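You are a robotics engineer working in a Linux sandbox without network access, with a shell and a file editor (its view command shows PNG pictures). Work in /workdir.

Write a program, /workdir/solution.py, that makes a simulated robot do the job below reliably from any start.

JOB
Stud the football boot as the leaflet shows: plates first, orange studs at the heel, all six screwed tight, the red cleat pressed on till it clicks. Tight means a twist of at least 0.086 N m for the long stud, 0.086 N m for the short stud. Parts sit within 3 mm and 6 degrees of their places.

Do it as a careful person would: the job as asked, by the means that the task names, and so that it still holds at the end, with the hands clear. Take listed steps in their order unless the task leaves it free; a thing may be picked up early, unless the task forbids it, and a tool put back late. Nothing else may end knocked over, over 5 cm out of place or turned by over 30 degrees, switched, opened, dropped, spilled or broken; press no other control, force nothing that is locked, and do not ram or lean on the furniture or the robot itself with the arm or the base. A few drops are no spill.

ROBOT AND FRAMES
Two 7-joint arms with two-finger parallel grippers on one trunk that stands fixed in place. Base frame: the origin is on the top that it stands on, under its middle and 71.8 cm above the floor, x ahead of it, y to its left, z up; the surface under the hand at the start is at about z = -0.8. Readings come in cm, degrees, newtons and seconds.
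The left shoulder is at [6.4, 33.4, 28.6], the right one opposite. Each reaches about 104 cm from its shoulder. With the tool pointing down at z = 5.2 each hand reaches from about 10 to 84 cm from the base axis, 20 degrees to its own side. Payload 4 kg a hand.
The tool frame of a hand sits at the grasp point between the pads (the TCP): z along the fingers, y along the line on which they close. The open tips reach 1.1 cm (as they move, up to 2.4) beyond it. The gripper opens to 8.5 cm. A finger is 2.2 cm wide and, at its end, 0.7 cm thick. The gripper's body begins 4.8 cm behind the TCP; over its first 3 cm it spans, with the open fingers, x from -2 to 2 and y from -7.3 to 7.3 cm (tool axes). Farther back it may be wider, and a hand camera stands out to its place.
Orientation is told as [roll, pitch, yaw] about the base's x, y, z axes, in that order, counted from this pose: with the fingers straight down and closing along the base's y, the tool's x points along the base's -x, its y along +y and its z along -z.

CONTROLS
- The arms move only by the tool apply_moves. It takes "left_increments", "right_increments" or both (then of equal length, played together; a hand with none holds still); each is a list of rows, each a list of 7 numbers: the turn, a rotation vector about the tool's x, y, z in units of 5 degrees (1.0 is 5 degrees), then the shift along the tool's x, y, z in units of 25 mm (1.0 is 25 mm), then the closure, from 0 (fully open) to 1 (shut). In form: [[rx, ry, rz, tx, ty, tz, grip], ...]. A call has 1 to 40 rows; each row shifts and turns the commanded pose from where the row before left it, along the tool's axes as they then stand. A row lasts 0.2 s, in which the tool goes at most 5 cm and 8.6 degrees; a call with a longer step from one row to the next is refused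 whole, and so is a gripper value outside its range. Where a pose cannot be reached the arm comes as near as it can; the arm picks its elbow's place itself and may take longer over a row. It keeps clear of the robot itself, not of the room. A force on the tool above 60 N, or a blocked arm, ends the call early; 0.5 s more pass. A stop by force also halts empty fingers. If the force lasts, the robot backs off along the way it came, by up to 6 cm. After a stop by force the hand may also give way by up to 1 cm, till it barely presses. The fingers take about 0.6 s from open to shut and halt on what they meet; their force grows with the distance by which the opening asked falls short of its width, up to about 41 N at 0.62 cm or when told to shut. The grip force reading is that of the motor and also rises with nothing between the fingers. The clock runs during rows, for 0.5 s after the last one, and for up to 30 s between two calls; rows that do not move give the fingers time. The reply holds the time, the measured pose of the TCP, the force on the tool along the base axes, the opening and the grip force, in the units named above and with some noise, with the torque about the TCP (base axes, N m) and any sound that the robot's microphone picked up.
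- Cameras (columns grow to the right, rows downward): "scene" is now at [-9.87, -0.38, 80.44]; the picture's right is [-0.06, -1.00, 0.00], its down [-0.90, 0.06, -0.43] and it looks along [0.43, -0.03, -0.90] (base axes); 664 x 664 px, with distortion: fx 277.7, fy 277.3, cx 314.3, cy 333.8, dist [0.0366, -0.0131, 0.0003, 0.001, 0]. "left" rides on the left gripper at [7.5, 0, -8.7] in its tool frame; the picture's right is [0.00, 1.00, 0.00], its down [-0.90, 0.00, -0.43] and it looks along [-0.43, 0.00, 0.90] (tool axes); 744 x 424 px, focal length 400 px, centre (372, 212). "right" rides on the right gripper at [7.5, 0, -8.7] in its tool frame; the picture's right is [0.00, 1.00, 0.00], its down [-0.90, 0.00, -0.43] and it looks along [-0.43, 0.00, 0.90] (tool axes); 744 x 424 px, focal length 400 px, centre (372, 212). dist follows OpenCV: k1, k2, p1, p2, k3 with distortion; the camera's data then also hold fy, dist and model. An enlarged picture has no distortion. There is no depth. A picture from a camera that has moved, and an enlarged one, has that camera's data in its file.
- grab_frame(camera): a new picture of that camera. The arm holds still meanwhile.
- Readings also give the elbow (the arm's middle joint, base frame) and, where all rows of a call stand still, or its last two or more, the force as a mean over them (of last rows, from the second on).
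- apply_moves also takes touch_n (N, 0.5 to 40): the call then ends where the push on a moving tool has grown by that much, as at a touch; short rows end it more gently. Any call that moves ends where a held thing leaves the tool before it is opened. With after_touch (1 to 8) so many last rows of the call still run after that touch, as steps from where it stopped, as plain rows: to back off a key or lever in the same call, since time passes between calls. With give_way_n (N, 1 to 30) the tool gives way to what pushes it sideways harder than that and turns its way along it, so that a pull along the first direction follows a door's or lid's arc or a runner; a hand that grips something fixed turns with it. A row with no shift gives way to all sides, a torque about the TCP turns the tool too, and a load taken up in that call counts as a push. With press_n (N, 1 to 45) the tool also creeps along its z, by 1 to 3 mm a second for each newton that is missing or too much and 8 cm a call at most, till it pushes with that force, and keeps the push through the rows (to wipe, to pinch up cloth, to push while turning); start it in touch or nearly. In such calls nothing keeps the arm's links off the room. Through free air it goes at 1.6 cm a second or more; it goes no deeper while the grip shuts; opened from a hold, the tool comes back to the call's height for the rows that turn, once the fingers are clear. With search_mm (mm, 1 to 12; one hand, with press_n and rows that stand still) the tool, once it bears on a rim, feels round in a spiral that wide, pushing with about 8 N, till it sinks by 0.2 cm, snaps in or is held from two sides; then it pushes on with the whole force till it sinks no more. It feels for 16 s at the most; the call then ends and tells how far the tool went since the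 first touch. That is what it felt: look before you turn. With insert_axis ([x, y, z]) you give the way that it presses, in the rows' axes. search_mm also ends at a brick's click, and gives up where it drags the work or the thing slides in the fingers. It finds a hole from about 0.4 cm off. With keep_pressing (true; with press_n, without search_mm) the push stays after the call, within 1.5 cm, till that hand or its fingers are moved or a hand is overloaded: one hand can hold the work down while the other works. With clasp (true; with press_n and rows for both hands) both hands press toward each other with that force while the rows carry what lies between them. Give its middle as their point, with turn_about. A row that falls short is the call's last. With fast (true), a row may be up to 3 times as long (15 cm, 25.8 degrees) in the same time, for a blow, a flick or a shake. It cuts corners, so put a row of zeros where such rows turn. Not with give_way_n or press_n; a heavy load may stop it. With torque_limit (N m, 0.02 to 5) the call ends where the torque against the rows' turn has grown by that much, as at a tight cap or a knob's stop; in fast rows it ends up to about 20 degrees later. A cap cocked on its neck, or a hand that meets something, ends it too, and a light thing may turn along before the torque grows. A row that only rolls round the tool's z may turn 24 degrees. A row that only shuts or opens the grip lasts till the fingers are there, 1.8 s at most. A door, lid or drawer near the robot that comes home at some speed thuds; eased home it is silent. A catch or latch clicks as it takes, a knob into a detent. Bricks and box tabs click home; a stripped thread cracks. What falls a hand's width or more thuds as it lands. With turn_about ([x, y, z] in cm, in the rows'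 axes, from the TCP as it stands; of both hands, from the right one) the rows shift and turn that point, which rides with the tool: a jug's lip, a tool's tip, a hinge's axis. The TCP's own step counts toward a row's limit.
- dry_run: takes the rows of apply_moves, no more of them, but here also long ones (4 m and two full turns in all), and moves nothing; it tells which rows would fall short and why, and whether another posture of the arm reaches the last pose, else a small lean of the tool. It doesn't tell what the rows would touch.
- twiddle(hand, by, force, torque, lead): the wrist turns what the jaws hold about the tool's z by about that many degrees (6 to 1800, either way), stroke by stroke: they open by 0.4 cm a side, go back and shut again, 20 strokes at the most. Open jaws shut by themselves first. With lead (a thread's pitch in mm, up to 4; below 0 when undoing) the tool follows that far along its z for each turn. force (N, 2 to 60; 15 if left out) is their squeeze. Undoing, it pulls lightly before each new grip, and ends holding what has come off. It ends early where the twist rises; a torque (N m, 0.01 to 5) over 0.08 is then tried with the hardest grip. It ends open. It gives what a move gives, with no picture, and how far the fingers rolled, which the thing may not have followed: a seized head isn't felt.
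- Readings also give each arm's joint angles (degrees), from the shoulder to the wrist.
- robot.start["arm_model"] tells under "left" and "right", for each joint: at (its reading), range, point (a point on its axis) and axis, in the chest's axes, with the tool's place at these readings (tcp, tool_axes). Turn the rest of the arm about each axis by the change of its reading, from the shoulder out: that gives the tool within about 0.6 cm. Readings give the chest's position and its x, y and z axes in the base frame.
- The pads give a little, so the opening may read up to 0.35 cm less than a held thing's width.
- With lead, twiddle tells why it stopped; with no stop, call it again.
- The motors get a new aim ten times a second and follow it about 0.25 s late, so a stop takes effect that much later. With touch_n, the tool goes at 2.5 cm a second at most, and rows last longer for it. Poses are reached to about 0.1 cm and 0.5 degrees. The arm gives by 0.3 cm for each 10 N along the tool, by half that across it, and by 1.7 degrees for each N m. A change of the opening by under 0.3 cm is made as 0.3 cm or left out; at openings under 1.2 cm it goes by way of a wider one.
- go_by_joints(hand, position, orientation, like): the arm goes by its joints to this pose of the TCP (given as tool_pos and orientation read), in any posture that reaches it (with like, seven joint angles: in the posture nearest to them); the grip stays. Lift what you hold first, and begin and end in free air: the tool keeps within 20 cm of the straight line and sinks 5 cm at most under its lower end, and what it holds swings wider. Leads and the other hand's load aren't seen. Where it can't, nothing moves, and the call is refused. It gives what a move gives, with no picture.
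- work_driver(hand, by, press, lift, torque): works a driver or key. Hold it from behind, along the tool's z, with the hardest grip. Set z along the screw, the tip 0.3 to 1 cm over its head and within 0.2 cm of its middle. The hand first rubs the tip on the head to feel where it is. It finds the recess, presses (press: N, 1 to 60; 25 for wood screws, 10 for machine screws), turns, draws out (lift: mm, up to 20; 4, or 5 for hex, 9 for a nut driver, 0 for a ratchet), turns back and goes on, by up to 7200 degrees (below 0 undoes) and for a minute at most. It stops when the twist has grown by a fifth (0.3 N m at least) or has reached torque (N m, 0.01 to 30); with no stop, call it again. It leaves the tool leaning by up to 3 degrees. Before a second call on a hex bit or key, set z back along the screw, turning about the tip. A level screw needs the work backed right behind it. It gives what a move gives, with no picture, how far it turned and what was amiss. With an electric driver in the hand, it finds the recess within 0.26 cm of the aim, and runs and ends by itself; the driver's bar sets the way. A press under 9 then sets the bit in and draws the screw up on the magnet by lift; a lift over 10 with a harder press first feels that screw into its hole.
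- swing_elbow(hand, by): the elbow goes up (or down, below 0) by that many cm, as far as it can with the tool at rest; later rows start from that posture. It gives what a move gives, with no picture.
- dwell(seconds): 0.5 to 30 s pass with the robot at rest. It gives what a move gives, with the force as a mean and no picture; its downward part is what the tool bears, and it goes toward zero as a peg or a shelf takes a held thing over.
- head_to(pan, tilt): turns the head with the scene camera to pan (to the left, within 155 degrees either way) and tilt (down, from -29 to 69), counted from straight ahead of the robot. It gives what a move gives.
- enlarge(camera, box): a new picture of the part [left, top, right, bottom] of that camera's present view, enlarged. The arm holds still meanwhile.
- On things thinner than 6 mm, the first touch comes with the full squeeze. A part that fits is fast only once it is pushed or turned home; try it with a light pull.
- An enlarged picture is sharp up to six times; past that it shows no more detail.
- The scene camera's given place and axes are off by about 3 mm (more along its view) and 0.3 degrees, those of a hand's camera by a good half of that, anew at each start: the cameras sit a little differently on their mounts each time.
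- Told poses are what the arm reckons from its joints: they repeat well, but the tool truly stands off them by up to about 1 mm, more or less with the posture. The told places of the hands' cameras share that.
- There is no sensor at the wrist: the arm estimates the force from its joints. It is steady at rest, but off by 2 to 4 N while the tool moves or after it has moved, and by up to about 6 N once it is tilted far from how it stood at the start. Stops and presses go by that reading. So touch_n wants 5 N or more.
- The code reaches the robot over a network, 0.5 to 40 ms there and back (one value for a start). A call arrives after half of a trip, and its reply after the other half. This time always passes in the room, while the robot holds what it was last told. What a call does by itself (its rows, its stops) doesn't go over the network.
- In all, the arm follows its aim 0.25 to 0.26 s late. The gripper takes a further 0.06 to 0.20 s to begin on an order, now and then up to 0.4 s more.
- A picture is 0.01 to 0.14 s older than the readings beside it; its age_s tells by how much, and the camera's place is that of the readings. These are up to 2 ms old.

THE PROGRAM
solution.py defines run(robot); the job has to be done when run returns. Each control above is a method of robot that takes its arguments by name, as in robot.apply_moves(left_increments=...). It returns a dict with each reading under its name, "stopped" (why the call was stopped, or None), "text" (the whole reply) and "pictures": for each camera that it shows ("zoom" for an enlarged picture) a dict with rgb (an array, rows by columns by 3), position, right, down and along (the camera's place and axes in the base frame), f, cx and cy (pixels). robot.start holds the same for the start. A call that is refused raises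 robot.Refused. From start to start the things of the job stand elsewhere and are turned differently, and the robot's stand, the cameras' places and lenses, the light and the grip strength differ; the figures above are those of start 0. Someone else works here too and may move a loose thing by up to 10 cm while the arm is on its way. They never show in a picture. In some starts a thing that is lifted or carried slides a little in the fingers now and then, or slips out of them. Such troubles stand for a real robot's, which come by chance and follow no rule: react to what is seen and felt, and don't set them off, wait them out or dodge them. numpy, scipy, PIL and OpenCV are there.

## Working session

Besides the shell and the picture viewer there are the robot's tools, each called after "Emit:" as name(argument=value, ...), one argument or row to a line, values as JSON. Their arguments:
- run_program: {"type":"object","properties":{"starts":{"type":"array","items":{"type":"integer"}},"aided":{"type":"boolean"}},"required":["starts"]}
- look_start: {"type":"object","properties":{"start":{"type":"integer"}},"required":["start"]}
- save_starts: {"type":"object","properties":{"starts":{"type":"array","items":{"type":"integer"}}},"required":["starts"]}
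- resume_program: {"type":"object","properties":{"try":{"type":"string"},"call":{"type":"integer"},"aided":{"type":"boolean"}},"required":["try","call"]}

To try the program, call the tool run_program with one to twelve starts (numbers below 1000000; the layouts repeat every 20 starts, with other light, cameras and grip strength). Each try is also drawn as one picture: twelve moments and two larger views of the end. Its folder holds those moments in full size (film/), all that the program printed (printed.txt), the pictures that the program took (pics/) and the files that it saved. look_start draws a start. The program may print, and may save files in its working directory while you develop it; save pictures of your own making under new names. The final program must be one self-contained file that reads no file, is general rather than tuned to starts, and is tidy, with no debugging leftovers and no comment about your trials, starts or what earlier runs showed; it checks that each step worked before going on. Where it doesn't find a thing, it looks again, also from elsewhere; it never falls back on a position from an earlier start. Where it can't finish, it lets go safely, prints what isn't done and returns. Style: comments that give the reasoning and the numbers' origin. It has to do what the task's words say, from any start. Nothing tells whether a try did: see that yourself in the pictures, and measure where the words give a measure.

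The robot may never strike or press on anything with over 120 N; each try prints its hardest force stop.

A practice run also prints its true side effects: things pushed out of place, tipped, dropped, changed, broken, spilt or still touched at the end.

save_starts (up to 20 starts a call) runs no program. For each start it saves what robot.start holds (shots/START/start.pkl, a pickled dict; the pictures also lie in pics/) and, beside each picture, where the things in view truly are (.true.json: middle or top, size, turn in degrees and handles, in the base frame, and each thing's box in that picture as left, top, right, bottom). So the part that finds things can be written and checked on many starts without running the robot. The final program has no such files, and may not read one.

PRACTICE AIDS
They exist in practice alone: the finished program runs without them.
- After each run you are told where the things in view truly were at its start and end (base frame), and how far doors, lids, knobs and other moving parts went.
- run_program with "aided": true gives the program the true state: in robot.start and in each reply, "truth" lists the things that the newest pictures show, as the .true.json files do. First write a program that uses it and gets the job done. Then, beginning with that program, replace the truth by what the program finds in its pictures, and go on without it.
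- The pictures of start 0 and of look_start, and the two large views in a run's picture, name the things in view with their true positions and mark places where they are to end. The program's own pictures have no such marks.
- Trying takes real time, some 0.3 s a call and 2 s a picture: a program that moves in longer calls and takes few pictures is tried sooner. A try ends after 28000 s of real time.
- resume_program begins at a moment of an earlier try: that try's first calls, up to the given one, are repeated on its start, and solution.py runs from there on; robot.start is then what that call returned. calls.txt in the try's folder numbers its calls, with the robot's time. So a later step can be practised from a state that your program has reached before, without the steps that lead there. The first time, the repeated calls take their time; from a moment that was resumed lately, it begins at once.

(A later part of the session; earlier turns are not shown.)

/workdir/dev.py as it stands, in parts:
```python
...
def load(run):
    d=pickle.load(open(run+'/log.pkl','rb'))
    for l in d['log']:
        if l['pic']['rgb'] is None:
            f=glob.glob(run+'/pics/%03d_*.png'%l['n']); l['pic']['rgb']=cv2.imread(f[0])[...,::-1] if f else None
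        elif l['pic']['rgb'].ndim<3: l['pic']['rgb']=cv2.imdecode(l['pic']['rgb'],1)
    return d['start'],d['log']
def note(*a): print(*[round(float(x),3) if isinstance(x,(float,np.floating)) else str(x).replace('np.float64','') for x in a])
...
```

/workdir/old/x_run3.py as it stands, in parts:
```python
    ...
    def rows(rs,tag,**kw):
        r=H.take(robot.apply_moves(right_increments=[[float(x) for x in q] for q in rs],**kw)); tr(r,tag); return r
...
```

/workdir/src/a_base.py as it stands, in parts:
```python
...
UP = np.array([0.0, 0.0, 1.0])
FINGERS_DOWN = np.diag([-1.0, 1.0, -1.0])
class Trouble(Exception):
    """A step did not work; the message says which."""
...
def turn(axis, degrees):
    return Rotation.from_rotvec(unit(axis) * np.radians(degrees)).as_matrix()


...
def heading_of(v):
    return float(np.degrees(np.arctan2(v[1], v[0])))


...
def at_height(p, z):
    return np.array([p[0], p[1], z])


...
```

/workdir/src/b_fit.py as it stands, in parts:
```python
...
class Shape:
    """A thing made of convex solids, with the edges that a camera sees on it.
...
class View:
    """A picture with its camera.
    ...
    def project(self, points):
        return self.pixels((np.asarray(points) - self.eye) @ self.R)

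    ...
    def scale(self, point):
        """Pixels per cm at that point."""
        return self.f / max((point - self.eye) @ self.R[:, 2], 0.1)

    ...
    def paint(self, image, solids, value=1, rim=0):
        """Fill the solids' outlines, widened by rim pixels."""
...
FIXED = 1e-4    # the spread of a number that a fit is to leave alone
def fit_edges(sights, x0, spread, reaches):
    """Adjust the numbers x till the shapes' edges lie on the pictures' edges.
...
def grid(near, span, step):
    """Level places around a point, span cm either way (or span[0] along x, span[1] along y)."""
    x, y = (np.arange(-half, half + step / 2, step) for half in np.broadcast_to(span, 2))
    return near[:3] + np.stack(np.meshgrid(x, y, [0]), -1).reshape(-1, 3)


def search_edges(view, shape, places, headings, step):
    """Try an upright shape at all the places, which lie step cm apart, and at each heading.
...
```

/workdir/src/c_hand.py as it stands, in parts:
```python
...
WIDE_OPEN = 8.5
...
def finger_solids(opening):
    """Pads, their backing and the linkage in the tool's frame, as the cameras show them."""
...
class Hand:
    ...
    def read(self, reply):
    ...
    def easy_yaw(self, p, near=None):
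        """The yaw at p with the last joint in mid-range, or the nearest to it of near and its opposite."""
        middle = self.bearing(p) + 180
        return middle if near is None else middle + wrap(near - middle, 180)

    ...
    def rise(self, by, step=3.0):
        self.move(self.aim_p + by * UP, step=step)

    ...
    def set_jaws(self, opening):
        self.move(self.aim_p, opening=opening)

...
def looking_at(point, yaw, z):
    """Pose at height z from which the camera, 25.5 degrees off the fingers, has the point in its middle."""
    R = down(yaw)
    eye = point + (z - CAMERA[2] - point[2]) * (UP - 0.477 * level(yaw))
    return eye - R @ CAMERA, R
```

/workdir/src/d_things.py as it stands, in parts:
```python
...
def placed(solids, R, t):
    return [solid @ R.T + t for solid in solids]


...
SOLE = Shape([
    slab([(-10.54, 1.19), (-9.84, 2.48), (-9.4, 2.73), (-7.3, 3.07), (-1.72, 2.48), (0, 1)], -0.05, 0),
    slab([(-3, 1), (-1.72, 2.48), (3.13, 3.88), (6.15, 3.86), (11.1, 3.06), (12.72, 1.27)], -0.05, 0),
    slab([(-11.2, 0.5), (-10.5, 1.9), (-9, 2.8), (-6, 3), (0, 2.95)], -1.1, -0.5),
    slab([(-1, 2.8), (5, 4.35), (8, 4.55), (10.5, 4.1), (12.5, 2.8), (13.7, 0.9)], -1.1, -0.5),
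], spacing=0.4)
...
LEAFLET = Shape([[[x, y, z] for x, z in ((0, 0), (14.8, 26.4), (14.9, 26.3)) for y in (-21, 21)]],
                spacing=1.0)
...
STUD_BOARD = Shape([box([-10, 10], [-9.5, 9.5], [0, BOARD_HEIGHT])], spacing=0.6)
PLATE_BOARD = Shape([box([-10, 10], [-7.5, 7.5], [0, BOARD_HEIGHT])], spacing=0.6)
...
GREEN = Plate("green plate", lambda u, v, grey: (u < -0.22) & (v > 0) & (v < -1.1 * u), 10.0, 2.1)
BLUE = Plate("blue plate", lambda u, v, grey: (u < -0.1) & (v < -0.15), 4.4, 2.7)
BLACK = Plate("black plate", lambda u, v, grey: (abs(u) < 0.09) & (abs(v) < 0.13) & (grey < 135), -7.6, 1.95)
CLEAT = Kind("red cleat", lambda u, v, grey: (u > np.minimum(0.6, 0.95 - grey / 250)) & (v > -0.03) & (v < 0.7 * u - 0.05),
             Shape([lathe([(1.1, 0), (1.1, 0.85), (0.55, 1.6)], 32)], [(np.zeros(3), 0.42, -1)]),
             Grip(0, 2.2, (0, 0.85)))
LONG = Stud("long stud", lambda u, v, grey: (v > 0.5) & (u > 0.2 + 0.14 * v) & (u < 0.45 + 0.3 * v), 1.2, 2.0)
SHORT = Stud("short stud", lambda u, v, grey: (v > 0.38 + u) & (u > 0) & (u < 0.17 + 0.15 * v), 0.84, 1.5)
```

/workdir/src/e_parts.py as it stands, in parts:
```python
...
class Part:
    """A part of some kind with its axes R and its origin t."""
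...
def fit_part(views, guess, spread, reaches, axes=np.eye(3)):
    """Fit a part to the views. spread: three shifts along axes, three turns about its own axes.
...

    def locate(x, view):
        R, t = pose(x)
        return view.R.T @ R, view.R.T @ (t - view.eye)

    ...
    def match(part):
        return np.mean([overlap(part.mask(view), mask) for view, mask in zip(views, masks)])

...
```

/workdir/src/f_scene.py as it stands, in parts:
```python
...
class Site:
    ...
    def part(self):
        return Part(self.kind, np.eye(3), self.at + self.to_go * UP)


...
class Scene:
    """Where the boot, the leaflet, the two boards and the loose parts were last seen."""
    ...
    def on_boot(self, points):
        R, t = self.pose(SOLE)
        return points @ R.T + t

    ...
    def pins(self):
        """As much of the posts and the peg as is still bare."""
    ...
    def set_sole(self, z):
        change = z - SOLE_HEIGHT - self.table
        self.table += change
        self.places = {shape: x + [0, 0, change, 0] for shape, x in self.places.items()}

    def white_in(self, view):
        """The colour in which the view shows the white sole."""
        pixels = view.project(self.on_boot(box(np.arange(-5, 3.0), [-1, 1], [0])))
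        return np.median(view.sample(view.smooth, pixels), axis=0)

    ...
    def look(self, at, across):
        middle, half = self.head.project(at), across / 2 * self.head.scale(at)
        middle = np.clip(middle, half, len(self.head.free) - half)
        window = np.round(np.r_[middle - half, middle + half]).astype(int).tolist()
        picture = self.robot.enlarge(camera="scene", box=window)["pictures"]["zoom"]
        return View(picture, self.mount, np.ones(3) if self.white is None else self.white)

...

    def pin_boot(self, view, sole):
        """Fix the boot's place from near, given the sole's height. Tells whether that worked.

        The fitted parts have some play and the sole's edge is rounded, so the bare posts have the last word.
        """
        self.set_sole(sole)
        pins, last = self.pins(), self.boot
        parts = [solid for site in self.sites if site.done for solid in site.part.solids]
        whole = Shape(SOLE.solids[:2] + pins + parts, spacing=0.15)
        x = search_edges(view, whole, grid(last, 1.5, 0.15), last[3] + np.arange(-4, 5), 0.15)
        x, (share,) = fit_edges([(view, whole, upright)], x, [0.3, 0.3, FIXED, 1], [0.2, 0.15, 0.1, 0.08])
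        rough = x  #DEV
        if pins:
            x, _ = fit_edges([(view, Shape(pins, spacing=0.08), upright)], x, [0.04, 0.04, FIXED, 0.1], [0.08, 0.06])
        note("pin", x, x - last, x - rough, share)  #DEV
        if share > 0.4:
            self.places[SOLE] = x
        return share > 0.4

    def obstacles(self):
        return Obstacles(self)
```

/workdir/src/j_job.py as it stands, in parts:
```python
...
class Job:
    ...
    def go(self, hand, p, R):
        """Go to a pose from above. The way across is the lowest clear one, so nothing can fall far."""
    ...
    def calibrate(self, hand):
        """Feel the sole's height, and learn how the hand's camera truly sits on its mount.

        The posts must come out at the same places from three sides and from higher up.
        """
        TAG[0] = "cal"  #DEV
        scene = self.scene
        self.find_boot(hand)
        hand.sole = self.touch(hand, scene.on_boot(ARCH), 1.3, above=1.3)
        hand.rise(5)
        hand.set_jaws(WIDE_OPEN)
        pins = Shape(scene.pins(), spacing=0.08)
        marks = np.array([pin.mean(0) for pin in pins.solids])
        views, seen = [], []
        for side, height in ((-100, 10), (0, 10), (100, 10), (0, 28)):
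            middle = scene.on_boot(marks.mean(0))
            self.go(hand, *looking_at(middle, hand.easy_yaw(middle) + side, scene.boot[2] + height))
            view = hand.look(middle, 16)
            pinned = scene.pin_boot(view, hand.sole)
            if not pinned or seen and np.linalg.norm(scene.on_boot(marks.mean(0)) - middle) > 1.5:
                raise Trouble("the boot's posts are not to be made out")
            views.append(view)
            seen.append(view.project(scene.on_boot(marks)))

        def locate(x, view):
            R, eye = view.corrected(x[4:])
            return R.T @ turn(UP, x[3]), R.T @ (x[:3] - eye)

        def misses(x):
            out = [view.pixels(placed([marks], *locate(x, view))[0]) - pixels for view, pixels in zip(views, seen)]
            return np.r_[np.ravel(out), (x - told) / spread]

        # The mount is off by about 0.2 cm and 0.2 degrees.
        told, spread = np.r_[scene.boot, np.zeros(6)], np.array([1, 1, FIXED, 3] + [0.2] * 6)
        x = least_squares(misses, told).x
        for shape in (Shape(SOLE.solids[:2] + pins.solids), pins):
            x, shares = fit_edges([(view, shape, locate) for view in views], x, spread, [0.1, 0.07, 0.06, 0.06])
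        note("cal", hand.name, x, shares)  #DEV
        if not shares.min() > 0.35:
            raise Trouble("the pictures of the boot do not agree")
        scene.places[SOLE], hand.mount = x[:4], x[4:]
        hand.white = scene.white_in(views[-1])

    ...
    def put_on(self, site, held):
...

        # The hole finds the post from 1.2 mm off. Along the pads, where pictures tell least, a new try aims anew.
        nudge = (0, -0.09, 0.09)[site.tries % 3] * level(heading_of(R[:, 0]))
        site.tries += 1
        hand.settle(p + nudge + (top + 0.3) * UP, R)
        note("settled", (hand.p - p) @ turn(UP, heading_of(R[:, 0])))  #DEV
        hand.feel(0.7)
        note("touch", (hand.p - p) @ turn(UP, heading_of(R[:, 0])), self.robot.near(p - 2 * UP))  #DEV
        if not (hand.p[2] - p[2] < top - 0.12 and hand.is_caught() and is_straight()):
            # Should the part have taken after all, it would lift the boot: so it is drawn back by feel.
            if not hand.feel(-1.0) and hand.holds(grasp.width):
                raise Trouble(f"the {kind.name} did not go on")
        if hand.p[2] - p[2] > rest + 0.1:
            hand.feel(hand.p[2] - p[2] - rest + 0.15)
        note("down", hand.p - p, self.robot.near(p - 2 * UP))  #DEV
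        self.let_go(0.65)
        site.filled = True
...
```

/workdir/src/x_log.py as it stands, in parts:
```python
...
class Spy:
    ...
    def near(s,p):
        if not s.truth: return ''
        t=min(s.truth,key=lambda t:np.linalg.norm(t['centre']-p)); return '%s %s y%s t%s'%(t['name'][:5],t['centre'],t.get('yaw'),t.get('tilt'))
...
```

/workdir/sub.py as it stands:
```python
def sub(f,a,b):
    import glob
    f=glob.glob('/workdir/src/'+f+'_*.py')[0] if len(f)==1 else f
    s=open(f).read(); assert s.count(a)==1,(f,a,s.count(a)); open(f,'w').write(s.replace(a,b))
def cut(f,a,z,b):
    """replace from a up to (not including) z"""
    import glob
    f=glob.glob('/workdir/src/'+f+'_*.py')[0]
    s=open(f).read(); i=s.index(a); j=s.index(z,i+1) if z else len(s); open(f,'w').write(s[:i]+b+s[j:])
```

View /workdir/pics/a.png

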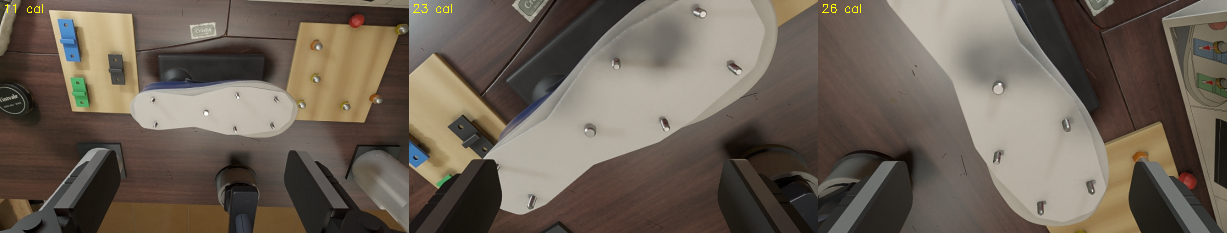

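```bash
cd /workdir && cat > e5.py <<'E'
from sub import *
cut('f','    def pin_boot(self','    def obstacles','''    def sight_boot(self, view, lift=0.0, doubt=FIXED):
        """The boot's place as a near view shows it, taking it to be higher by lift, give or take doubt; and the share."""
        parts = [solid for site in self.sites if site.done for solid in site.part.solids]
        whole = Shape(SOLE.solids[:2] + self.pins() + parts, spacing=0.15)
        x = search_edges(view, whole, grid(self.boot, 1.5, 0.15) + lift * UP, self.boot[3] + np.arange(-4, 5), 0.15)
        x, shares = fit_edges([(view, whole, upright)], x, [0.3, 0.3, doubt, 1], [0.2, 0.15, 0.1, 0.08])
        return x, np.nan_to_num(shares[0])

    def pin_boot(self, view, sole):
        """Fix the boot's place from near, given the sole's height. Tells whether that worked.

        The fitted parts have some play and the sole's edge is rounded, so the bare posts have the last word.
        """
        self.set_sole(sole)
        (x, share), pins = self.sight_boot(view), self.pins()
        rough = x  #DEV
        if pins:
            x, _ = fit_edges([(view, Shape(pins, spacing=0.08), upright)], x, [0.04, 0.04, FIXED, 0.1], [0.08, 0.06])
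        note("pin", x, x - self.boot, x - rough, share)  #DEV
        if share > 0.45:
            self.places[SOLE] = x
        return share > 0.45

''')
cut('j','        views, seen = [], []','        def locate(x','''        views, seen = [], []
        for side, height in ((0, 28), (-100, 10), (0, 10), (100, 10)):
            middle = scene.on_boot(marks.mean(0))
            self.go(hand, *looking_at(middle, hand.easy_yaw(middle) + side, hand.sole + height))
            view = hand.look(middle, 16)
            # As yet the camera may show the boot up to 1 cm too near or too far.
            x, share = max((scene.sight_boot(view, lift, 0.3) for lift in (-0.8, -0.4, 0, 0.4, 0.8)),
                           key=lambda sight: sight[1])
            note("pin", x, x - scene.boot, share)  #DEV
            if share < 0.4:
                raise Trouble("the boot's posts are not to be made out")
            views.append(view)
            seen.append(view.project(marks @ turn(UP, x[3]).T + x[:3]))
            scene.places[SOLE] = np.r_[x[:2], hand.sole, x[3]]

''')
sub('j','''        hand.rise(5)
        hand.set_jaws(WIDE_OPEN)
''','''        scene.set_sole(hand.sole)
        hand.rise(5)
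        hand.set_jaws(WIDE_OPEN)
''')
sub('j','''        # The mount is off by about 0.2 cm and 0.2 degrees.
        told, spread = np.r_[scene.boot, np.zeros(6)], np.array([1, 1, FIXED, 3] + [0.2] * 6)
''','''        # The mount is off by about 0.2 cm, twice that along the view, and 0.2 degrees.
        told, spread = np.r_[scene.boot, np.zeros(6)], np.array([1, 1, FIXED, 3, 0.2, 0.2, 0.4, 0.2, 0.2, 0.2])
''')
sub('j','scene.white_in(views[-1])','scene.white_in(views[0])')
E
python e5.py; cat >> dev.py <<'E'
SH=[SOLE,LEAFLET,STUD_BOARD,PLATE_BOARD]
def state(run,n):
    SS=pickle.load(open(run+'/states.pkl','rb')); return pickle.loads(SS[max([k for k in SS if k<=n] or [min(SS)])])
def mk(l,S=None):
    c=l['cam']
    if c=='scene': return View(l['pic'],S['scene']['mount'],S['scene']['white'])
    h=S and S['hands'][c=='left']
    view=View(l['pic'],h['mount'],h['white']) if S else View(l['pic']); r=l['read']
    p=np.array(r[c+'_tool_pos']); R=Rotation.from_euler('xyz',r[c+'_orientation'],True).as_matrix()@FINGERS_DOWN; gap=r[c+'_finger_gap']
    view.paint(view.free,placed(finger_solids(gap),R,p-1.3*(gap/8.5)**3*R[:,2]),0,0.1*view.scale(p)); view.tool=p,R; return view
def scene_of(S):
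    sc=Scene(None); vars(sc).update(S['scene']); sc.places={SH[k]:v for k,v in S['places'].items()}
    for s,v in zip(sc.sites,S['sites']): vars(s).update(v)
    return sc
E
cat > t33.py <<'E'
exec(open('dev.py').read())
for k,boot in ((118,[26.65,8.08,14.11,268.44]),(118,[26.45,8.98,14.08,270.87]),(112,[29.48,1.94,14.46,262.73])):
    st,L=load('runs/028_start%d'%k)
    for l in [l for l in L if l['tag']=='cal' and l['cam']=='right' and l['pic']['f']>410][:5]:
        sc=Scene(None); sc.places[SOLE]=np.array(boot); v=mk(l); t0=time.time()
        R=[sc.sight_boot(v,lift,0.3) for lift in (-0.8,-0.4,0,0.4,0.8)]
        print(k,l['n'],np.round([r[1] for r in R],2),max(R,key=lambda r:r[1])[0],round(time.time()-t0,1))
E
python t33.py
```

```text
118 23 [0.19 0.45 0.45 0.96 0.96] [ 26.797   8.081  15.144 270.495] 0.5
118 26 [0.23 0.24 0.26 0.89 0.89] [ 26.466   8.759  15.168 270.264] 0.5
118 46 [0.23 0.23 0.49 0.64 0.93] [ 26.768   8.073  15.142 270.487] 0.5
118 48 [0.41 0.23 0.35 0.92 0.92] [ 26.464   8.761  15.193 270.223] 0.5
118 66 [0.24 0.24 0.5  0.82 0.94] [ 26.786   8.093  15.169 270.498] 0.5
118 23 [0.36 0.2  0.55 0.96 0.96] [ 26.797   8.081  15.145 270.497] 0.5
118 26 [0.21 0.24 0.25 0.89 0.89] [ 26.466   8.759  15.168 270.264] 0.5
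118 46 [0.22 0.26 0.38 0.94 0.93] [ 26.767   8.072  15.14  270.49 ] 0.5
118 48 [0.28 0.25 0.26 0.92 0.92] [ 26.464   8.76   15.193 270.223] 0.5
118 66 [0.22 0.25 0.26 0.94 0.94] [ 26.786   8.093  15.169 270.498] 0.5
112 24 [0.21 0.64 0.87 0.87 0.87] [ 29.693   1.496  14.962 263.156] 0.5
112 43 [0.22 0.4  0.87 0.87 0.87] [ 29.681   1.498  14.984 263.141] 0.5
112 63 [0.41 0.47 0.87 0.86 0.87] [ 29.693   1.48   14.965 263.139] 0.5
112 65 [0.22 0.24 0.84 0.84 0.85] [ 29.59    1.597  14.993 262.92 ] 0.5
112 83 [0.39 0.44 0.88 0.87 0.88] [ 29.683   1.484  14.955 263.128] 0.5
```

```bash
cd /workdir && cat > t34.py <<'E'
exec(open('dev.py').read())
for k,boot in ((118,[26.65,8.08,14.11,268.44]),(112,[29.48,1.94,14.46,262.73]),(105,[29.79,5.64,14,260.33]),(119,[25.32,7.09,14.62,271.5]),(104,[27.32,5,14,263.25])):
    st,L=load('runs/028_start%d'%k); LL=[l for l in L if l['tag']=='cal' and l['cam']=='right']
    for l in LL[-5:]:
        sc=Scene(None); sc.places[SOLE]=np.array(boot); v=mk(l); t0=time.time()
        R=[sc.sight_boot(v,lift,0.5) for lift in np.arange(-1.5,1.6,0.5)]
        x=max(R,key=lambda r:r[1])[0]
        print(k,l['n'],round(v.eye[2]-boot[2],1),np.round([r[1] for r in R],2),np.round(x-boot,2))
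E
python t34.py
```

```text
118 55 30.7 [0.25 0.31 0.65 0.81 0.81 0.81 0.81] [0.13 0.31 1.07 1.89]
118 66 18.6 [0.2  0.17 0.43 0.5  0.94 0.95 0.94] [0.14 0.01 1.06 2.06]
118 73 30.6 [0.41 0.4  0.43 0.81 0.81 0.81 0.81] [0.12 0.27 1.04 1.91]
118 85 18.7 [0.19 0.41 0.19 0.5  0.93 0.94 0.93] [ 0.13 -0.01  1.04  2.04]
118 87 18.8 [0.18 0.2  0.2  0.34 0.89 0.89 0.89] [-0.21  0.66  1.09  1.79]
112 72 30.4 [0.36 0.7  0.73 0.73 0.72 0.73 0.39] [ 0.16 -0.41  0.51  0.32]
112 83 18.8 [0.18 0.22 0.52 0.87 0.88 0.87 0.4 ] [ 0.2  -0.46  0.5   0.4 ]
112 85 18.8 [0.22 0.21 0.25 0.86 0.86 0.86 0.44] [ 0.11 -0.33  0.53  0.18]
112 87 18.9 [0.3  0.29 0.49 0.81 0.81 0.52 0.37] [-0.02 -0.54  0.49  0.35]
112 90 36.9 [0.2  0.91 0.91 0.91 0.91 0.91 0.91] [ 0.06 -0.41  0.45  0.34]
105 11 30.8 [0.39 0.76 0.78 0.78 0.79 0.79 0.4 ] [0.05 0.16 0.45 0.06]
105 24 19.1 [0.19 0.43 0.41 0.87 0.88 0.46 0.37] [0.16 0.07 0.42 0.13]
105 27 18.8 [0.25 0.29 0.29 0.87 0.88 0.87 0.45] [-0.05  0.15  0.45 -0.06]
105 29 18.8 [0.33 0.36 0.51 0.84 0.84 0.74 0.44] [-0.15 -0.12  0.44  0.07]
105 32 36.8 [0.23 0.92 0.93 0.93 0.93 0.93 0.52] [-0.13  0.06  0.39  0.03]
119 13 30.2 [0.39 0.77 0.79 0.79 0.8  0.8  0.39] [ 0.14  0.14  0.42 -0.17]
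119 24 18.6 [0.44 0.47 0.44 0.93 0.93 0.93 0.38] [ 0.21 -0.01  0.42 -0.1 ]
119 26 18.8 [0.28 0.27 0.33 0.9  0.9  0.9  0.47] [ 0.03  0.22  0.46 -0.23]
119 28 18.8 [0.39 0.42 0.5  0.86 0.86 0.55 0.41] [-0.19 -0.06  0.39 -0.02]
119 31 36.8 [0.22 0.95 0.94 0.95 0.94 0.94 0.94] [-0.03  0.18  0.43 -0.13]
104 12 30.8 [0.76 0.8  0.81 0.8  0.81 0.8  0.4 ] [-0.1  -0.07  0.11 -0.  ]
104 24 19.2 [0.15 0.47 0.69 0.93 0.93 0.34 0.39] [-0.08 -0.04  0.12  0.13]
104 27 18.8 [0.31 0.46 0.9  0.9  0.9  0.38 0.28] [ 0.09 -0.03  0.09  0.02]
104 29 18.8 [0.36 0.51 0.87 0.87 0.8  0.46 0.37] [0.06 0.05 0.08 0.16]
104 33 36.8 [0.5  0.93 0.92 0.92 0.93 0.92 0.31] [ 0.08 -0.07  0.09  0.11]
```

```bash
cd /workdir && python - <<'E'
from sub import *
sub('j','up to 1 cm too near','up to 1.5 cm too near')
sub('j','''max((scene.sight_boot(view, lift, 0.3) for lift in (-0.8, -0.4, 0, 0.4, 0.8)),
''','''max((scene.sight_boot(view, lift, 0.5) for lift in np.linspace(-1.5, 1.5, 7)),
''')
sub('j','''# The mount is off by about 0.2 cm, twice that along the view, and 0.2 degrees.''','''# The mount is off by about 0.2 cm, more along the view, and 0.2 degrees.''')
sub('j','0.2, 0.2, 0.4, 0.2, 0.2, 0.2]','0.2, 0.2, 0.7, 0.2, 0.2, 0.2]')
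E
cat > tb.sh <<'E'
#!/bin/bash
# tb.sh run pattern before after
grep -v "find \|stroke\|STATE\| pin \|head shift\|out of reach, approached as far as the arm can: row 1'\|loose" runs/$1/notes.txt | grep -B$3 -A$4 "$2" | sed -E "s/'(direct|t|worth)': (\([^)]*\)|[A-Za-z0-9.]+),? ?//g; s/([0-9]\.[0-9]{2})[0-9]+/\1/g; s/[()']//g" | cut -c1-${5:-200}
E
chmod +x tb.sh; for k in 104 112 102; do ./tb.sh 028_start$k "did not go on" 6 1; done
```

```text
679 1214s grasp right [ 22.15 -19.47 2.71] [-0.31 -0.13 -0.94] [ 0.86 0.37 -0.34] 17.0 2.7 {lean: -20, } 0.26, 1.61 [ 22.15, -19.47, 2.71], [-0.31, -0.13, -0.94]
683 1223s near [ 21.81 -19.62 0.74] [-0. -0.01 -0.04] 0.77 0.91
690 1232s closed [-0.03 -0.04 -0.03] 1.71
694 1238s in hand [ 0.03 -0.02 -0.01] [29.38 0.52 18.63] 0.93 1.71 short [29.4, 0.6, 18.7] y-126.0 t0
699 1243s settled [-0.04 0.03 0.96]
701 1248s touch [0.04 0.04 0.61] short [29.2, 0.5, 15.8] y-120.0 t0
703 1254s TROUBLE the short stud did not go on
707 1264s set down [-0.02 0.07 -0.07] 1.64
--
1210 2098s grasp right [ 30.26 -26.58 2.62] [-0.16 -0.07 -0.98] [ 0.91 0.37 -0.17] 18.58 2.7 {lean: -10, } 0.19, 2.67 [ 30.26, -26.58, 2.62], [-0.16, -0.07, -0.98]
1214 2106s near [ 30.1 -26.65 0.69] [-0. 0. -0.02] 0.83 0.86
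1221 2115s closed [0.05 0.05 0.02] 1.71
1225 2121s in hand [ 0.04 0.01 -0. ] [27.58 -7.38 18.65] 0.8 1.71 short [27.6, -7.3, 18.7] y56.0 t0
1230 2126s settled [-0. 0.01 0.96]
1232 2130s touch [-0.01 -0.02 0.58] short [27.4, -7.4, 15.8] y56.0 t0
1234 2136s TROUBLE the short stud did not go on
1238 2146s set down [ 0.07 -0.01 0.02] 1.71
938 1629s grasp right [ 24.56 -17.55 2.86] [-0.39 0.31 -0.87] [ 0.68 -0.54 -0.5 ] 12.81 2.7 {lean: -30, } -0.05, 0.76 [ 24.56, -17.55, 2.86], [-0.39, 0.31, -0.87]
942 1640s near [ 23.94 -17.05 1.01] [0. 0.02 0.05] 0.88 0.91
950 1651s closed [ 0.07 -0.02 0.08] 1.71
954 1656s in hand [-0.01 -0.02 0.01] [26.2 -8.11 19.17] 0.94 1.71 short [26.3, -8.1, 19.2] y-67.0 t0
959 1662s settled [ 0.01 -0.02 0.98]
960 1665s touch [0.16 0.03 0.51] short [26.6, -8.3, 16.4] y-73.0 t5
964 1680s TROUBLE the short stud did not go on
970 1692s set down [ 0.07 -0.06 0.15] 1.65
409 698s grasp right [ 19.76 -30.6 1.98] [-0.5 -0.06 -0.87] [ 0.86 0.1 -0.5 ] 13.47 2.7 {lean: -30, } -0.02, 1.56 [ 19.76, -30.6 , 1.98], [-0.5 , -0.06, -0.87]
413 707s near [ 18.98 -30.72 0.38] [ 0.01 -0.02 0.05] 0.71 0.91
421 718s closed [0.06 0.01 0.13] 1.71
425 726s in hand [-0.04 -0. 0.03] [31.66 14.42 19.26] 0.82 1.71 long [31.7, 14.4, 19.4] y-164.0 t0
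430 731s settled [0.04 0.04 0.96]
431 734s touch [0.07 0.05 0.5 ] long [31.8, 14.4, 16.7] y-170.0 t3
435 749s TROUBLE the long stud did not go on
441 762s set down [ 0.05 -0.01 0.19] 1.65
--
1129 1932s grasp right [ 35.12 -28.4 2.78] [ 0. 0. -1.] [0.62 0.78 0. ] 19.1 2.7 {lean: 0, } 0.06, 2.28 [ 35.12, -28.4 , 2.78], [ 0., 0., -1.]
1133 1938s near [ 35.14 -28.42 1.04] [ 0.01 -0.02 0.06] 0.73 0.94
1140 1948s closed [-0.01 0.03 0.03] 1.8
1144 1955s in hand [ 0.01 -0.02 0. ] [27.16 -3.3 19.04] 0.64 1.8 short [27.1, -3.3, 19.1] y-13.0 t0
1149 1960s settled [ 0.02 -0.04 0.95]
1151 1965s touch [-0. 0.01 0.58] short [27.2, -3.4, 16.1] y-12.0 t0
1153 1972s TROUBLE the short stud did not go on
1159 1985s set down [-0.01 0.04 0.07] 1.71
```

```bash
cd /workdir && python - <<'E'
from sub import *
sub('j','< top - 0.12 and','< top - 0.05 and')
E
./tb.sh 028_start119 "SITE red" 0 22 190 | head -24; echo; ./tb.sh 028_start108 "SITE red" 0 16 190 | head -40; grep "loose" runs/028_start108/notes.txt | sed -n '4p;10p' | cut -c1-500
```

```text
192 344s SITE red cleat
201 357s [1.87, 148, 1.38, 32, 0.91, 9, 0.84, 171]
201 357s red cleat [ 40.99 -16.12 0.4 ] 148.34 0.97 0.89
201 357s grasp right [ 40.33 -16.16 2.86] [ 0.03 0. -1. ] [-1. -0.06 -0.03] -1.63 3.2 {lean: -150, rest: -90, set_lean: -40.0, drop: 0} 0.36, 0.79 [ 35.07, -15.96, 3.12], [-0.11, -0.63, -0.7
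205 377s near [ 41.03 -16.07 0.52] [0.04 0.05 0.12] 0.8 0.97
212 386s closed [-0.03 0.04 -0.04] 2.16
215 390s TEXT [heard: thud, stopped in row 4 right hand: the held thing left the tool; the commanded pose is now the measured one]
217 397s set down [-0.07 -0.03 1.49] 0.0
230 416s [1.8, 179, 1.8, 178, 1.78, 178, 1.48, 1]
230 416s red cleat [ 24.62 -21.01 1.12] 178.55 0.96 0.91
230 416s grasp right [ 25.53 -20.35 3.32] [-0.42 -0.3 -0.85] [ 0.69 0.5 -0.52] 1.97 3.2 {lean: 150, rest: 90, set_lean: 60.0, drop: 0} 0.23, 1.10 None
230 416s TROUBLE the fingers cannot get at the red cleat
239 433s [1.8, 178, 1.79, 178, 1.71, 175, 1.47, 2]
239 433s red cleat [ 24.6 -21.06 1.02] 178.11 0.96 0.91
239 433s grasp right [ 25.73 -20.91 3.22] [-0.52 -0.07 -0.85] [ 0.85 0.08 -0.52] 1.47 3.2 {lean: 150, rest: 90, set_lean: 60.0, drop: 0} 0.10, 0.71 None
239 433s TROUBLE the fingers cannot get at the red cleat
248 450s [1.8, 178, 1.79, 178, 1.68, 174, 1.5, 1]
248 450s red cleat [ 24.63 -21.01 1.13] 178.24 0.97 0.91
248 450s grasp right [ 25.11 -19.98 3.34] [-0.22 -0.48 -0.85] [-0.33 -0.79 0.52] -2.26 3.2 {lean: -150, rest: -90, set_lean: -40.0, drop: 0} 0.21, 0.96 [ 34.86, -16.21, 3.38], [-0.11, -0.63,
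252 490s near [ 24.63 -21.01 1.12] [-0.01 -0. -0.01] 0.96 0.91
259 499s closed [-0.02 0.04 0.05] 2.13
265 518s set down [ 0.02 -0. 0.06] 2.16
277 535s [1.75, 178, 1.74, 178, 1.47, 2, 1.44, 2]
--

191 348s SITE red cleat
200 361s [1.87, 2, 1.87, 2, 1.59, 178, 1.58, 178]
200 361s red cleat [ 34.91 -15.97 1.17] 0.0 0.8 0.96
200 361s grasp right [ 34.91 -15.97 3.09] [-0. -0. -1.] [ 0.47 0.88 -0. ] 9.87 3.2 {lean: 0, rest: 0, set_lean: 0.0, drop: 0} 0.01, 1.96 [ 34.86, -18.88, 3.35], [ 0., 0., -1.]
204 372s near [ 34.9 -15.97 1.18] [-0. -0. 0.01] 0.74 0.92
211 381s closed [-0. 0.01 0.01] 2.16
216 395s set down [-0.05 -0.01 -0.1 ] 2.16
228 416s [1.91, 2, 1.91, 2, 1.58, 178, 1.58, 178]
228 416s red cleat [ 34.78 -18.96 1.15] 0.0 0.86 0.95
228 416s TROUBLE the fingers cannot get at the red cleat
238 438s [1.92, 1, 1.91, 1, 1.56, 178, 1.56, 178]
238 438s red cleat [ 34.8 -18.93 1.23] 0.0 0.87 0.95
238 438s grasp right [ 34.8 -18.93 3.15] [-0. -0. -1.] [ 0.71 0.71 -0. ] 10.87 3.2 {lean: 0, rest: 0, set_lean: 0.0, drop: 0} 0.07, 2.02 [ 34.96, -18.88, 3.35], [ 0., 0., -1.]
243 453s near [ 34.8 -18.93 1.23] [-0.01 0. -0. ] 0.76 0.94
250 463s closed [ 0.04 -0.03 0.04] 2.16
255 477s set down [-0.01 -0.01 -0.09] 2.16
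270 501s [1.92, 2, 1.91, 2, 1.56, 178, 1.56, 178]
--
319 602s SITE red cleat
328 622s [1.92, 2, 1.9, 2, 1.57, 178, 1.56, 178]
328 622s red cleat [ 34.86 -18.98 1.14] 0.0 0.86 0.96
328 622s TROUBLE the fingers cannot get at the red cleat
337 643s [1.91, 2, 1.9, 2, 1.55, 178, 1.54, 178]
337 643s red cleat [ 34.86 -18.98 1.18] 0.0 0.85 0.95
337 643s grasp right [ 34.86 -18.98 3.11] [-0. -0. -1.] [ 0.73 0.68 -0. ] 10.13 3.2 {lean: 0, rest: 0, set_lean: 0.0, drop: 0} 0.02, 1.90 [ 34.89, -18.88, 3.35], [ 0., 0., -1.]
341 655s near [ 34.85 -18.97 1.19] [-0.01 0. 0.01] 0.78 0.93
348 664s closed [-0. 0.04 0.08] 2.16
353 678s set down [-0.01 -0.02 -0.09] 2.16
367 701s [1.92, 2, 1.9, 2, 1.58, 178, 1.57, 178]
367 701s red cleat [ 34.85 -18.93 1.17] 0.0 0.86 0.95
367 701s grasp right [ 34.85 -18.93 3.09] [-0. -0. -1.] [ 0.64 0.77 -0. ] 9.88 3.2 {lean: 0, rest: 0, set_lean: 0.0, drop: 0} 0.01, 1.96 [ 34.88, -18.87, 3.35], [ 0., 0., -1.]
371 713s near [ 34.83 -18.93 1.18] [-0.01 -0. 0.01] 0.67 0.93
378 722s closed [-0. -0.02 -0.01] 2.16
383 736s set down [ 0.04 -0.04 -0.11] 2.16
398 761s [1.88, 2, 1.87, 2, 1.57, 178, 1.57, 178]
196 354s loose [('red c', 35.0, -16.0, 1.1), ('long ', 23.3, -33.4, 0.5), ('long ', 34.1, -9.8, 1.1), ('short', 38.0, -26.4, 0.5), ('short', 29.4, -19.2, 1.1), ('short', 23.5, -11.2, 1.1), ('short', 22.4, -16.4, 1.1), ('short', 45.6, 36.3, 0.5), ('short', 59.1, 36.6, 0.5)]
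315 595s loose [('red c', 34.9, -19.0, 1.1), ('long ', 23.3, -33.5, 0.5), ('long ', 34.1, -9.8, 1.1), ('short', 38.0, -26.4, 0.5), ('short', 29.4, -19.2, 1.1), ('short', 23.5, -11.2, 1.1), ('short', 22.4, -16.4, 1.1), ('short', 45.6, 36.3, 0.5), ('short', 59.1, 36.6, 0.5)]
```

```bash
cd /workdir && cat > t35.py <<'E'
exec(open('dev.py').read())
import re
K={k.name:k for k in (GREEN,BLUE,BLACK,CLEAT,LONG,SHORT)}
def arr(s): return np.array(s.split(),float)
for k in (0,102,104,105,106,108,111,112,119):
    run='runs/028_start%d'%k; L={l['n']:l for l in pickle.load(open(run+'/log.pkl','rb'))['log']}; S=state(run,300); rows={}
    for line in open(run+'/notes.txt'):
        m=re.match(r'(\d+) \S+ (\w+ \w+) \[(.*?)\] (\S+) ',line)
        if m and m[2] in K: kind,far,tilt=K[m[2]],arr(m[3]),float(m[4])
        m=re.match(r'(\d+) \S+ near \[(.*?)\]',line)
        if m and tilt==0:
            l=L[int(m[1])]; near=arr(m[2]); T=min(l['truth'],key=lambda t:np.linalg.norm(t['centre']-near))['centre']
            if np.linalg.norm(T-near)>0.6: continue
            tb=S['hands'][l['cam']=='left']['sole']-14.93; lv=tb+np.array([0,.8,2])+kind.height/2; sn=lv[np.argmin(abs(lv-near[2]))]
            rows.setdefault(kind.name[-5:] if 'plate' in kind.name else kind.name[:5],[]).append((far[2]-sn,near[2]-sn,T[2]-sn))
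    print(k,*['%s %s'%(n,np.round(np.mean(r,0),2)) for n,r in rows.items()])
E
python t35.py
```

```text
0 plate [ 0.01 -0.01 -0.01] red c [-0.09 -0.1  -0.05] long  [-0.1  -0.05 -0.05] short [-0.07 -0.06 -0.1 ]
102 plate [0.07 0.04 0.07] red c [-0.13 -0.06  0.04] long  [-0.1  -0.11  0.04] short [0.01 0.02 0.09]
104 plate [-0.06 -0.04 -0.02] red c [0.07 0.04 0.13] long  [0.09 0.03 0.13] short [0.13 0.08 0.08]
105 plate [0.05 0.01 0.07] red c [-0.09 -0.05  0.03] long  [-0.15 -0.1   0.03] short [-0.14 -0.11  0.08]
106 plate [-0.05 -0.04  0.03] red c [-0.05 -0.07  0.07] long  [-0.06 -0.02  0.07] short [-0.   -0.02  0.12]
108 plate [ 0.04  0.01 -0.08] red c [-0.14 -0.13  0.07] long  [-0.2  -0.17  0.07] short [-0.14 -0.09  0.02]
111 plate [0.08 0.05 0.04] red c [-0.05 -0.04  0.06] long  [-0.05 -0.05  0.06] short [-0.05 -0.04  0.01]
112 plate [0.07 0.04 0.06] red c [-0.17 -0.14  0.04] long  [-0.19 -0.14  0.04] short [-0.15 -0.11 -0.01]
119 plate [0.03 0.02 0.  ] long  [-0.15 -0.11 -0.01] short [-0.09 -0.08  0.06]
```

```bash
cd /workdir && cat > t36.py <<'E'
exec(open('dev.py').read())
import re
K={k.name:k for k in (GREEN,BLUE,BLACK,CLEAT,LONG,SHORT)}
def arr(s): return np.array(s.split(),float)
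ALL=[]
for k in (0,102,104,105,106,108,111,112,119):
    run='runs/028_start%d'%k; L={l['n']:l for l in pickle.load(open(run+'/log.pkl','rb'))['log']}; S=state(run,300); rows=[]
    for line in open(run+'/notes.txt'):
        m=re.match(r'(\d+) \S+ (\w+ \w+) \[(.*?)\] (\S+) ',line)
        if m and m[2] in K: kind,far,tilt=K[m[2]],arr(m[3]),float(m[4])
        m=re.match(r'(\d+) \S+ near \[(.*?)\]',line)
        if m and tilt==0 and not isinstance(kind,Plate):
            l=L[int(m[1])]; near=arr(m[2]); T=min(l['truth'],key=lambda t:np.linalg.norm(t['centre']-near))['centre']
            if np.linalg.norm(T-near)>0.6: continue
            tb=S['hands'][l['cam']=='left']['sole']-14.9; lv=tb+np.array([0,.8,2]); sn=lv[np.argmin(abs(lv+kind.height/2-near[2]))]
            l['pic']['rgb']=cv2.imdecode(l['pic']['rgb'],1); v=mk(l,S); A=turn(UP,heading_of(v.tool[1][:,0]))
            g=Part(kind,np.eye(3),at_height(far,sn))
            p,sh=fit_part([v],g,[0.2,0.2,FIXED,FIXED,FIXED,20],[0.2,0.12,0.07,0.07])
            p2,sh2=fit_part([v],g,[0.2,0.2,0.3,FIXED,FIXED,20],[0.2,0.12,0.07,0.07])
            rows.append([*((near-T)@A)[:2],*((p.middle-T)@A)[:2],*((p2.middle-T)@A),sh])
    print(k,len(rows),np.round(np.mean(rows,0),2)); ALL+=rows[:8]
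print(np.mean(ALL,0),np.std(ALL,0))
E
python t36.py
```

```text
0 8 [ 0.04  0.02  0.06 -0.02  0.   -0.02  0.01  0.89]
102 9 [ 0.02  0.04  0.05  0.02 -0.03  0.02 -0.14  0.85]
104 9 [-0.07  0.02 -0.05  0.02 -0.11  0.01 -0.15  0.88]
105 8 [-0.01  0.01  0.04  0.   -0.02  0.   -0.13  0.88]
106 7 [-0.03 -0.01 -0.01 -0.03 -0.06 -0.03 -0.16  0.88]
108 17 [-0.02  0.01  0.03  0.02 -0.02  0.02 -0.1   0.84]
111 7 [ 0.04 -0.01  0.05 -0.03 -0.01 -0.03 -0.1   0.88]
112 8 [ 0.01  0.01  0.07 -0.   -0.04 -0.   -0.11  0.86]
119 7 [-0.02 -0.04  0.04 -0.03 -0.03 -0.03 -0.1   0.9 ]
[-0.004  0.008  0.034 -0.003 -0.033 -0.004 -0.107  0.866] [0.06  0.046 0.059 0.043 0.082 0.043 0.076 0.068]
```

```bash
cd /workdir && ./tb.sh 028_start105 "SITE second long" 0 16 200 | grep -v "\[[0-9.]*, [0-9]*, " | head -26; echo; ./tb.sh 028_start0 "slipped" 5 6 200; echo; ./tb.sh 028_start111 "cannot get" 3 4 200
```

```text
491 862s SITE second long stud on the black plate
514 902s long stud [36.3 -3.44 -0.25] 89.0 0.85 0.93
514 902s TROUBLE the fingers cannot get at the long stud
528 934s long stud [36.27 -3.45 -0.24] 88.57 0.81 0.92
528 934s TROUBLE the fingers cannot get at the long stud
550 974s long stud [36.27 -3.42 -0.25] 88.93 0.81 0.92
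550 974s TROUBLE the fingers cannot get at the long stud
564 1004s long stud [36.27 -3.44 -0.28] 88.78 0.82 0.92
564 1004s TROUBLE the fingers cannot get at the long stud
564 1004s SITE first short stud on the blue plate
573 1021s short stud [ 31.58 -26.03 0.49] 0.0 0.91 0.84
573 1021s grasp right [ 31.76 -26.02 2.39] [-0.17 -0.01 -0.98] [ 0.98 0.08 -0.17] 16.86 2.7 {lean: -10, } -0.03, 2.20 [ 31.76, -26.02, 2.39], [-0.17, -0.01, -0.98]
--
1385 2316s SITE second long stud on the black plate
1400 2343s long stud [36.28 -3.44 -0.24] 89.12 0.9 0.9
1400 2343s grasp right [37.52 -3.78 1.96] [-0.07 0.25 -0.97] [ 0.98 0.21 -0.02] -5.6 2.25 {lean: -90, rest: -90, set_lean: 0.0, drop: 0} 0.04, 0.11 [ 36.27, -24.32, 3. ], [ 0., 0., -1.]
1404 2368s near [36.28 -3.43 -0.22] [0. 0.01 0.02] 0.78 0.91
1411 2378s closed [0. 0.02 0.03] 1.72
1417 2390s set down [ 0. 0. -0.07] 1.72
1430 2408s long stud [ 35.61 -23.4 0.51] 88.41 0.82 0.69
1430 2408s grasp right [ 35.26 -22.78 2.56] [ 0.16 -0.27 -0.95] [-0.47 0.82 -0.32] 7.78 2.7 {lean: 70, rest: 0, set_lean: 60.0, drop: 0} 0.11, 1.32 [ 27.87, -21.47, 2.1 ], [-0.43, 0.75, -0.5 ]
1434 2423s near [ 35.64 -23.41 0.61] [ 0.03 -0.02 0.09] 0.67 0.86
1441 2432s closed [ 0.04 0.05 -0. ] 1.64
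1447 2447s set down [-0.04 0.06 0.05] 1.64
1460 2468s long stud [ 27.12 -20.26 0.68] 0.0 0.9 0.75
1460 2468s grasp right [ 27.27 -20.15 2.33] [-0.14 -0.1 -0.98] [ 0.79 0.58 -0.17] 15.91 2.7 {lean: -10, } -0.08, 2.84 [ 27.27, -20.15, 2.33], [-0.14, -0.1 , -0.98]

278 490s long stud [ 39.06 -17.06 1.03] 0.0 0.68 0.72
278 490s grasp right [ 39.06 -17.06 2.58] [-0. 0. -1.] [ 0.67 0.74 -0. ] 19.75 2.7 {lean: 0, } 0.08, 1.98 [ 39.06, -17.06, 2.58], [-0., 0., -1.]
282 496s near [ 39.11 -17.06 1.09] [0.05 0. 0.06] 0.63 0.84
289 506s closed [-0.02 -0.01 0.06] 1.68
292 510s TEXT [heard: thud, stopped in row 6 right hand: the held thing left the tool; the commanded pose is now the measured one]
293 514s TROUBLE the long stud slipped out of the fingers
294 515s set down [-16.08 26.41 21.13] 0.0
306 532s [1.49, 1, 0.46, 30, 0.44, 179, 0.34, 33]
306 532s long stud [ 31.86 -38.24 0.08] 0.0 0.68 0.72
306 532s grasp right [ 32.03 -38.28 1.73] [-0.17 0.04 -0.98] [ 0.95 -0.25 -0.17] 16.37 2.7 {lean: -10, } -0.06, 4.40 [ 32.03, -38.28, 1.73], [-0.17, 0.04, -0.98]
310 541s near [ 31.85 -38.24 0.12] [-0.01 -0.01 0.04] 0.55 0.77
317 551s closed [-0.01 -0.04 0.05] 1.81

449 816s [1.51, 91, 1.5, 91, 1.49, 91, 0.93, 92]
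449 816s long stud [ 19.45 -30.76 0.1 ] 90.58 0.86 0.67
449 816s grasp right [ 20.19 -30.55 2.08] [-0.49 -0.14 -0.86] [ 0.83 0.24 -0.51] 8.77 2.7 {lean: 60, rest: 0, set_lean: 60.0, drop: 0.34} 0.19, 2.84 None
449 816s TROUBLE the fingers cannot get at the long stud
459 830s [1.49, 91, 1.48, 91, 1.48, 91, 0.93, 90]
459 830s long stud [ 19.47 -30.75 0.16] 90.69 0.85 0.67
459 830s grasp right [ 20.55 -30.44 1.94] [-0.49 -0.14 -0.86] [ 0.83 0.23 -0.51] 3.93 2.7 {lean: 60, rest: 0, set_lean: 60.0, drop: 0.00} 0.05, 2.50 [ 31.9 , -24.93, 2.24], [-0.43, 0.75, -0.5 ]
463 843s near [ 19.49 -30.76 0.18] [ 0.01 -0.01 0.02] 0.8 0.86
```

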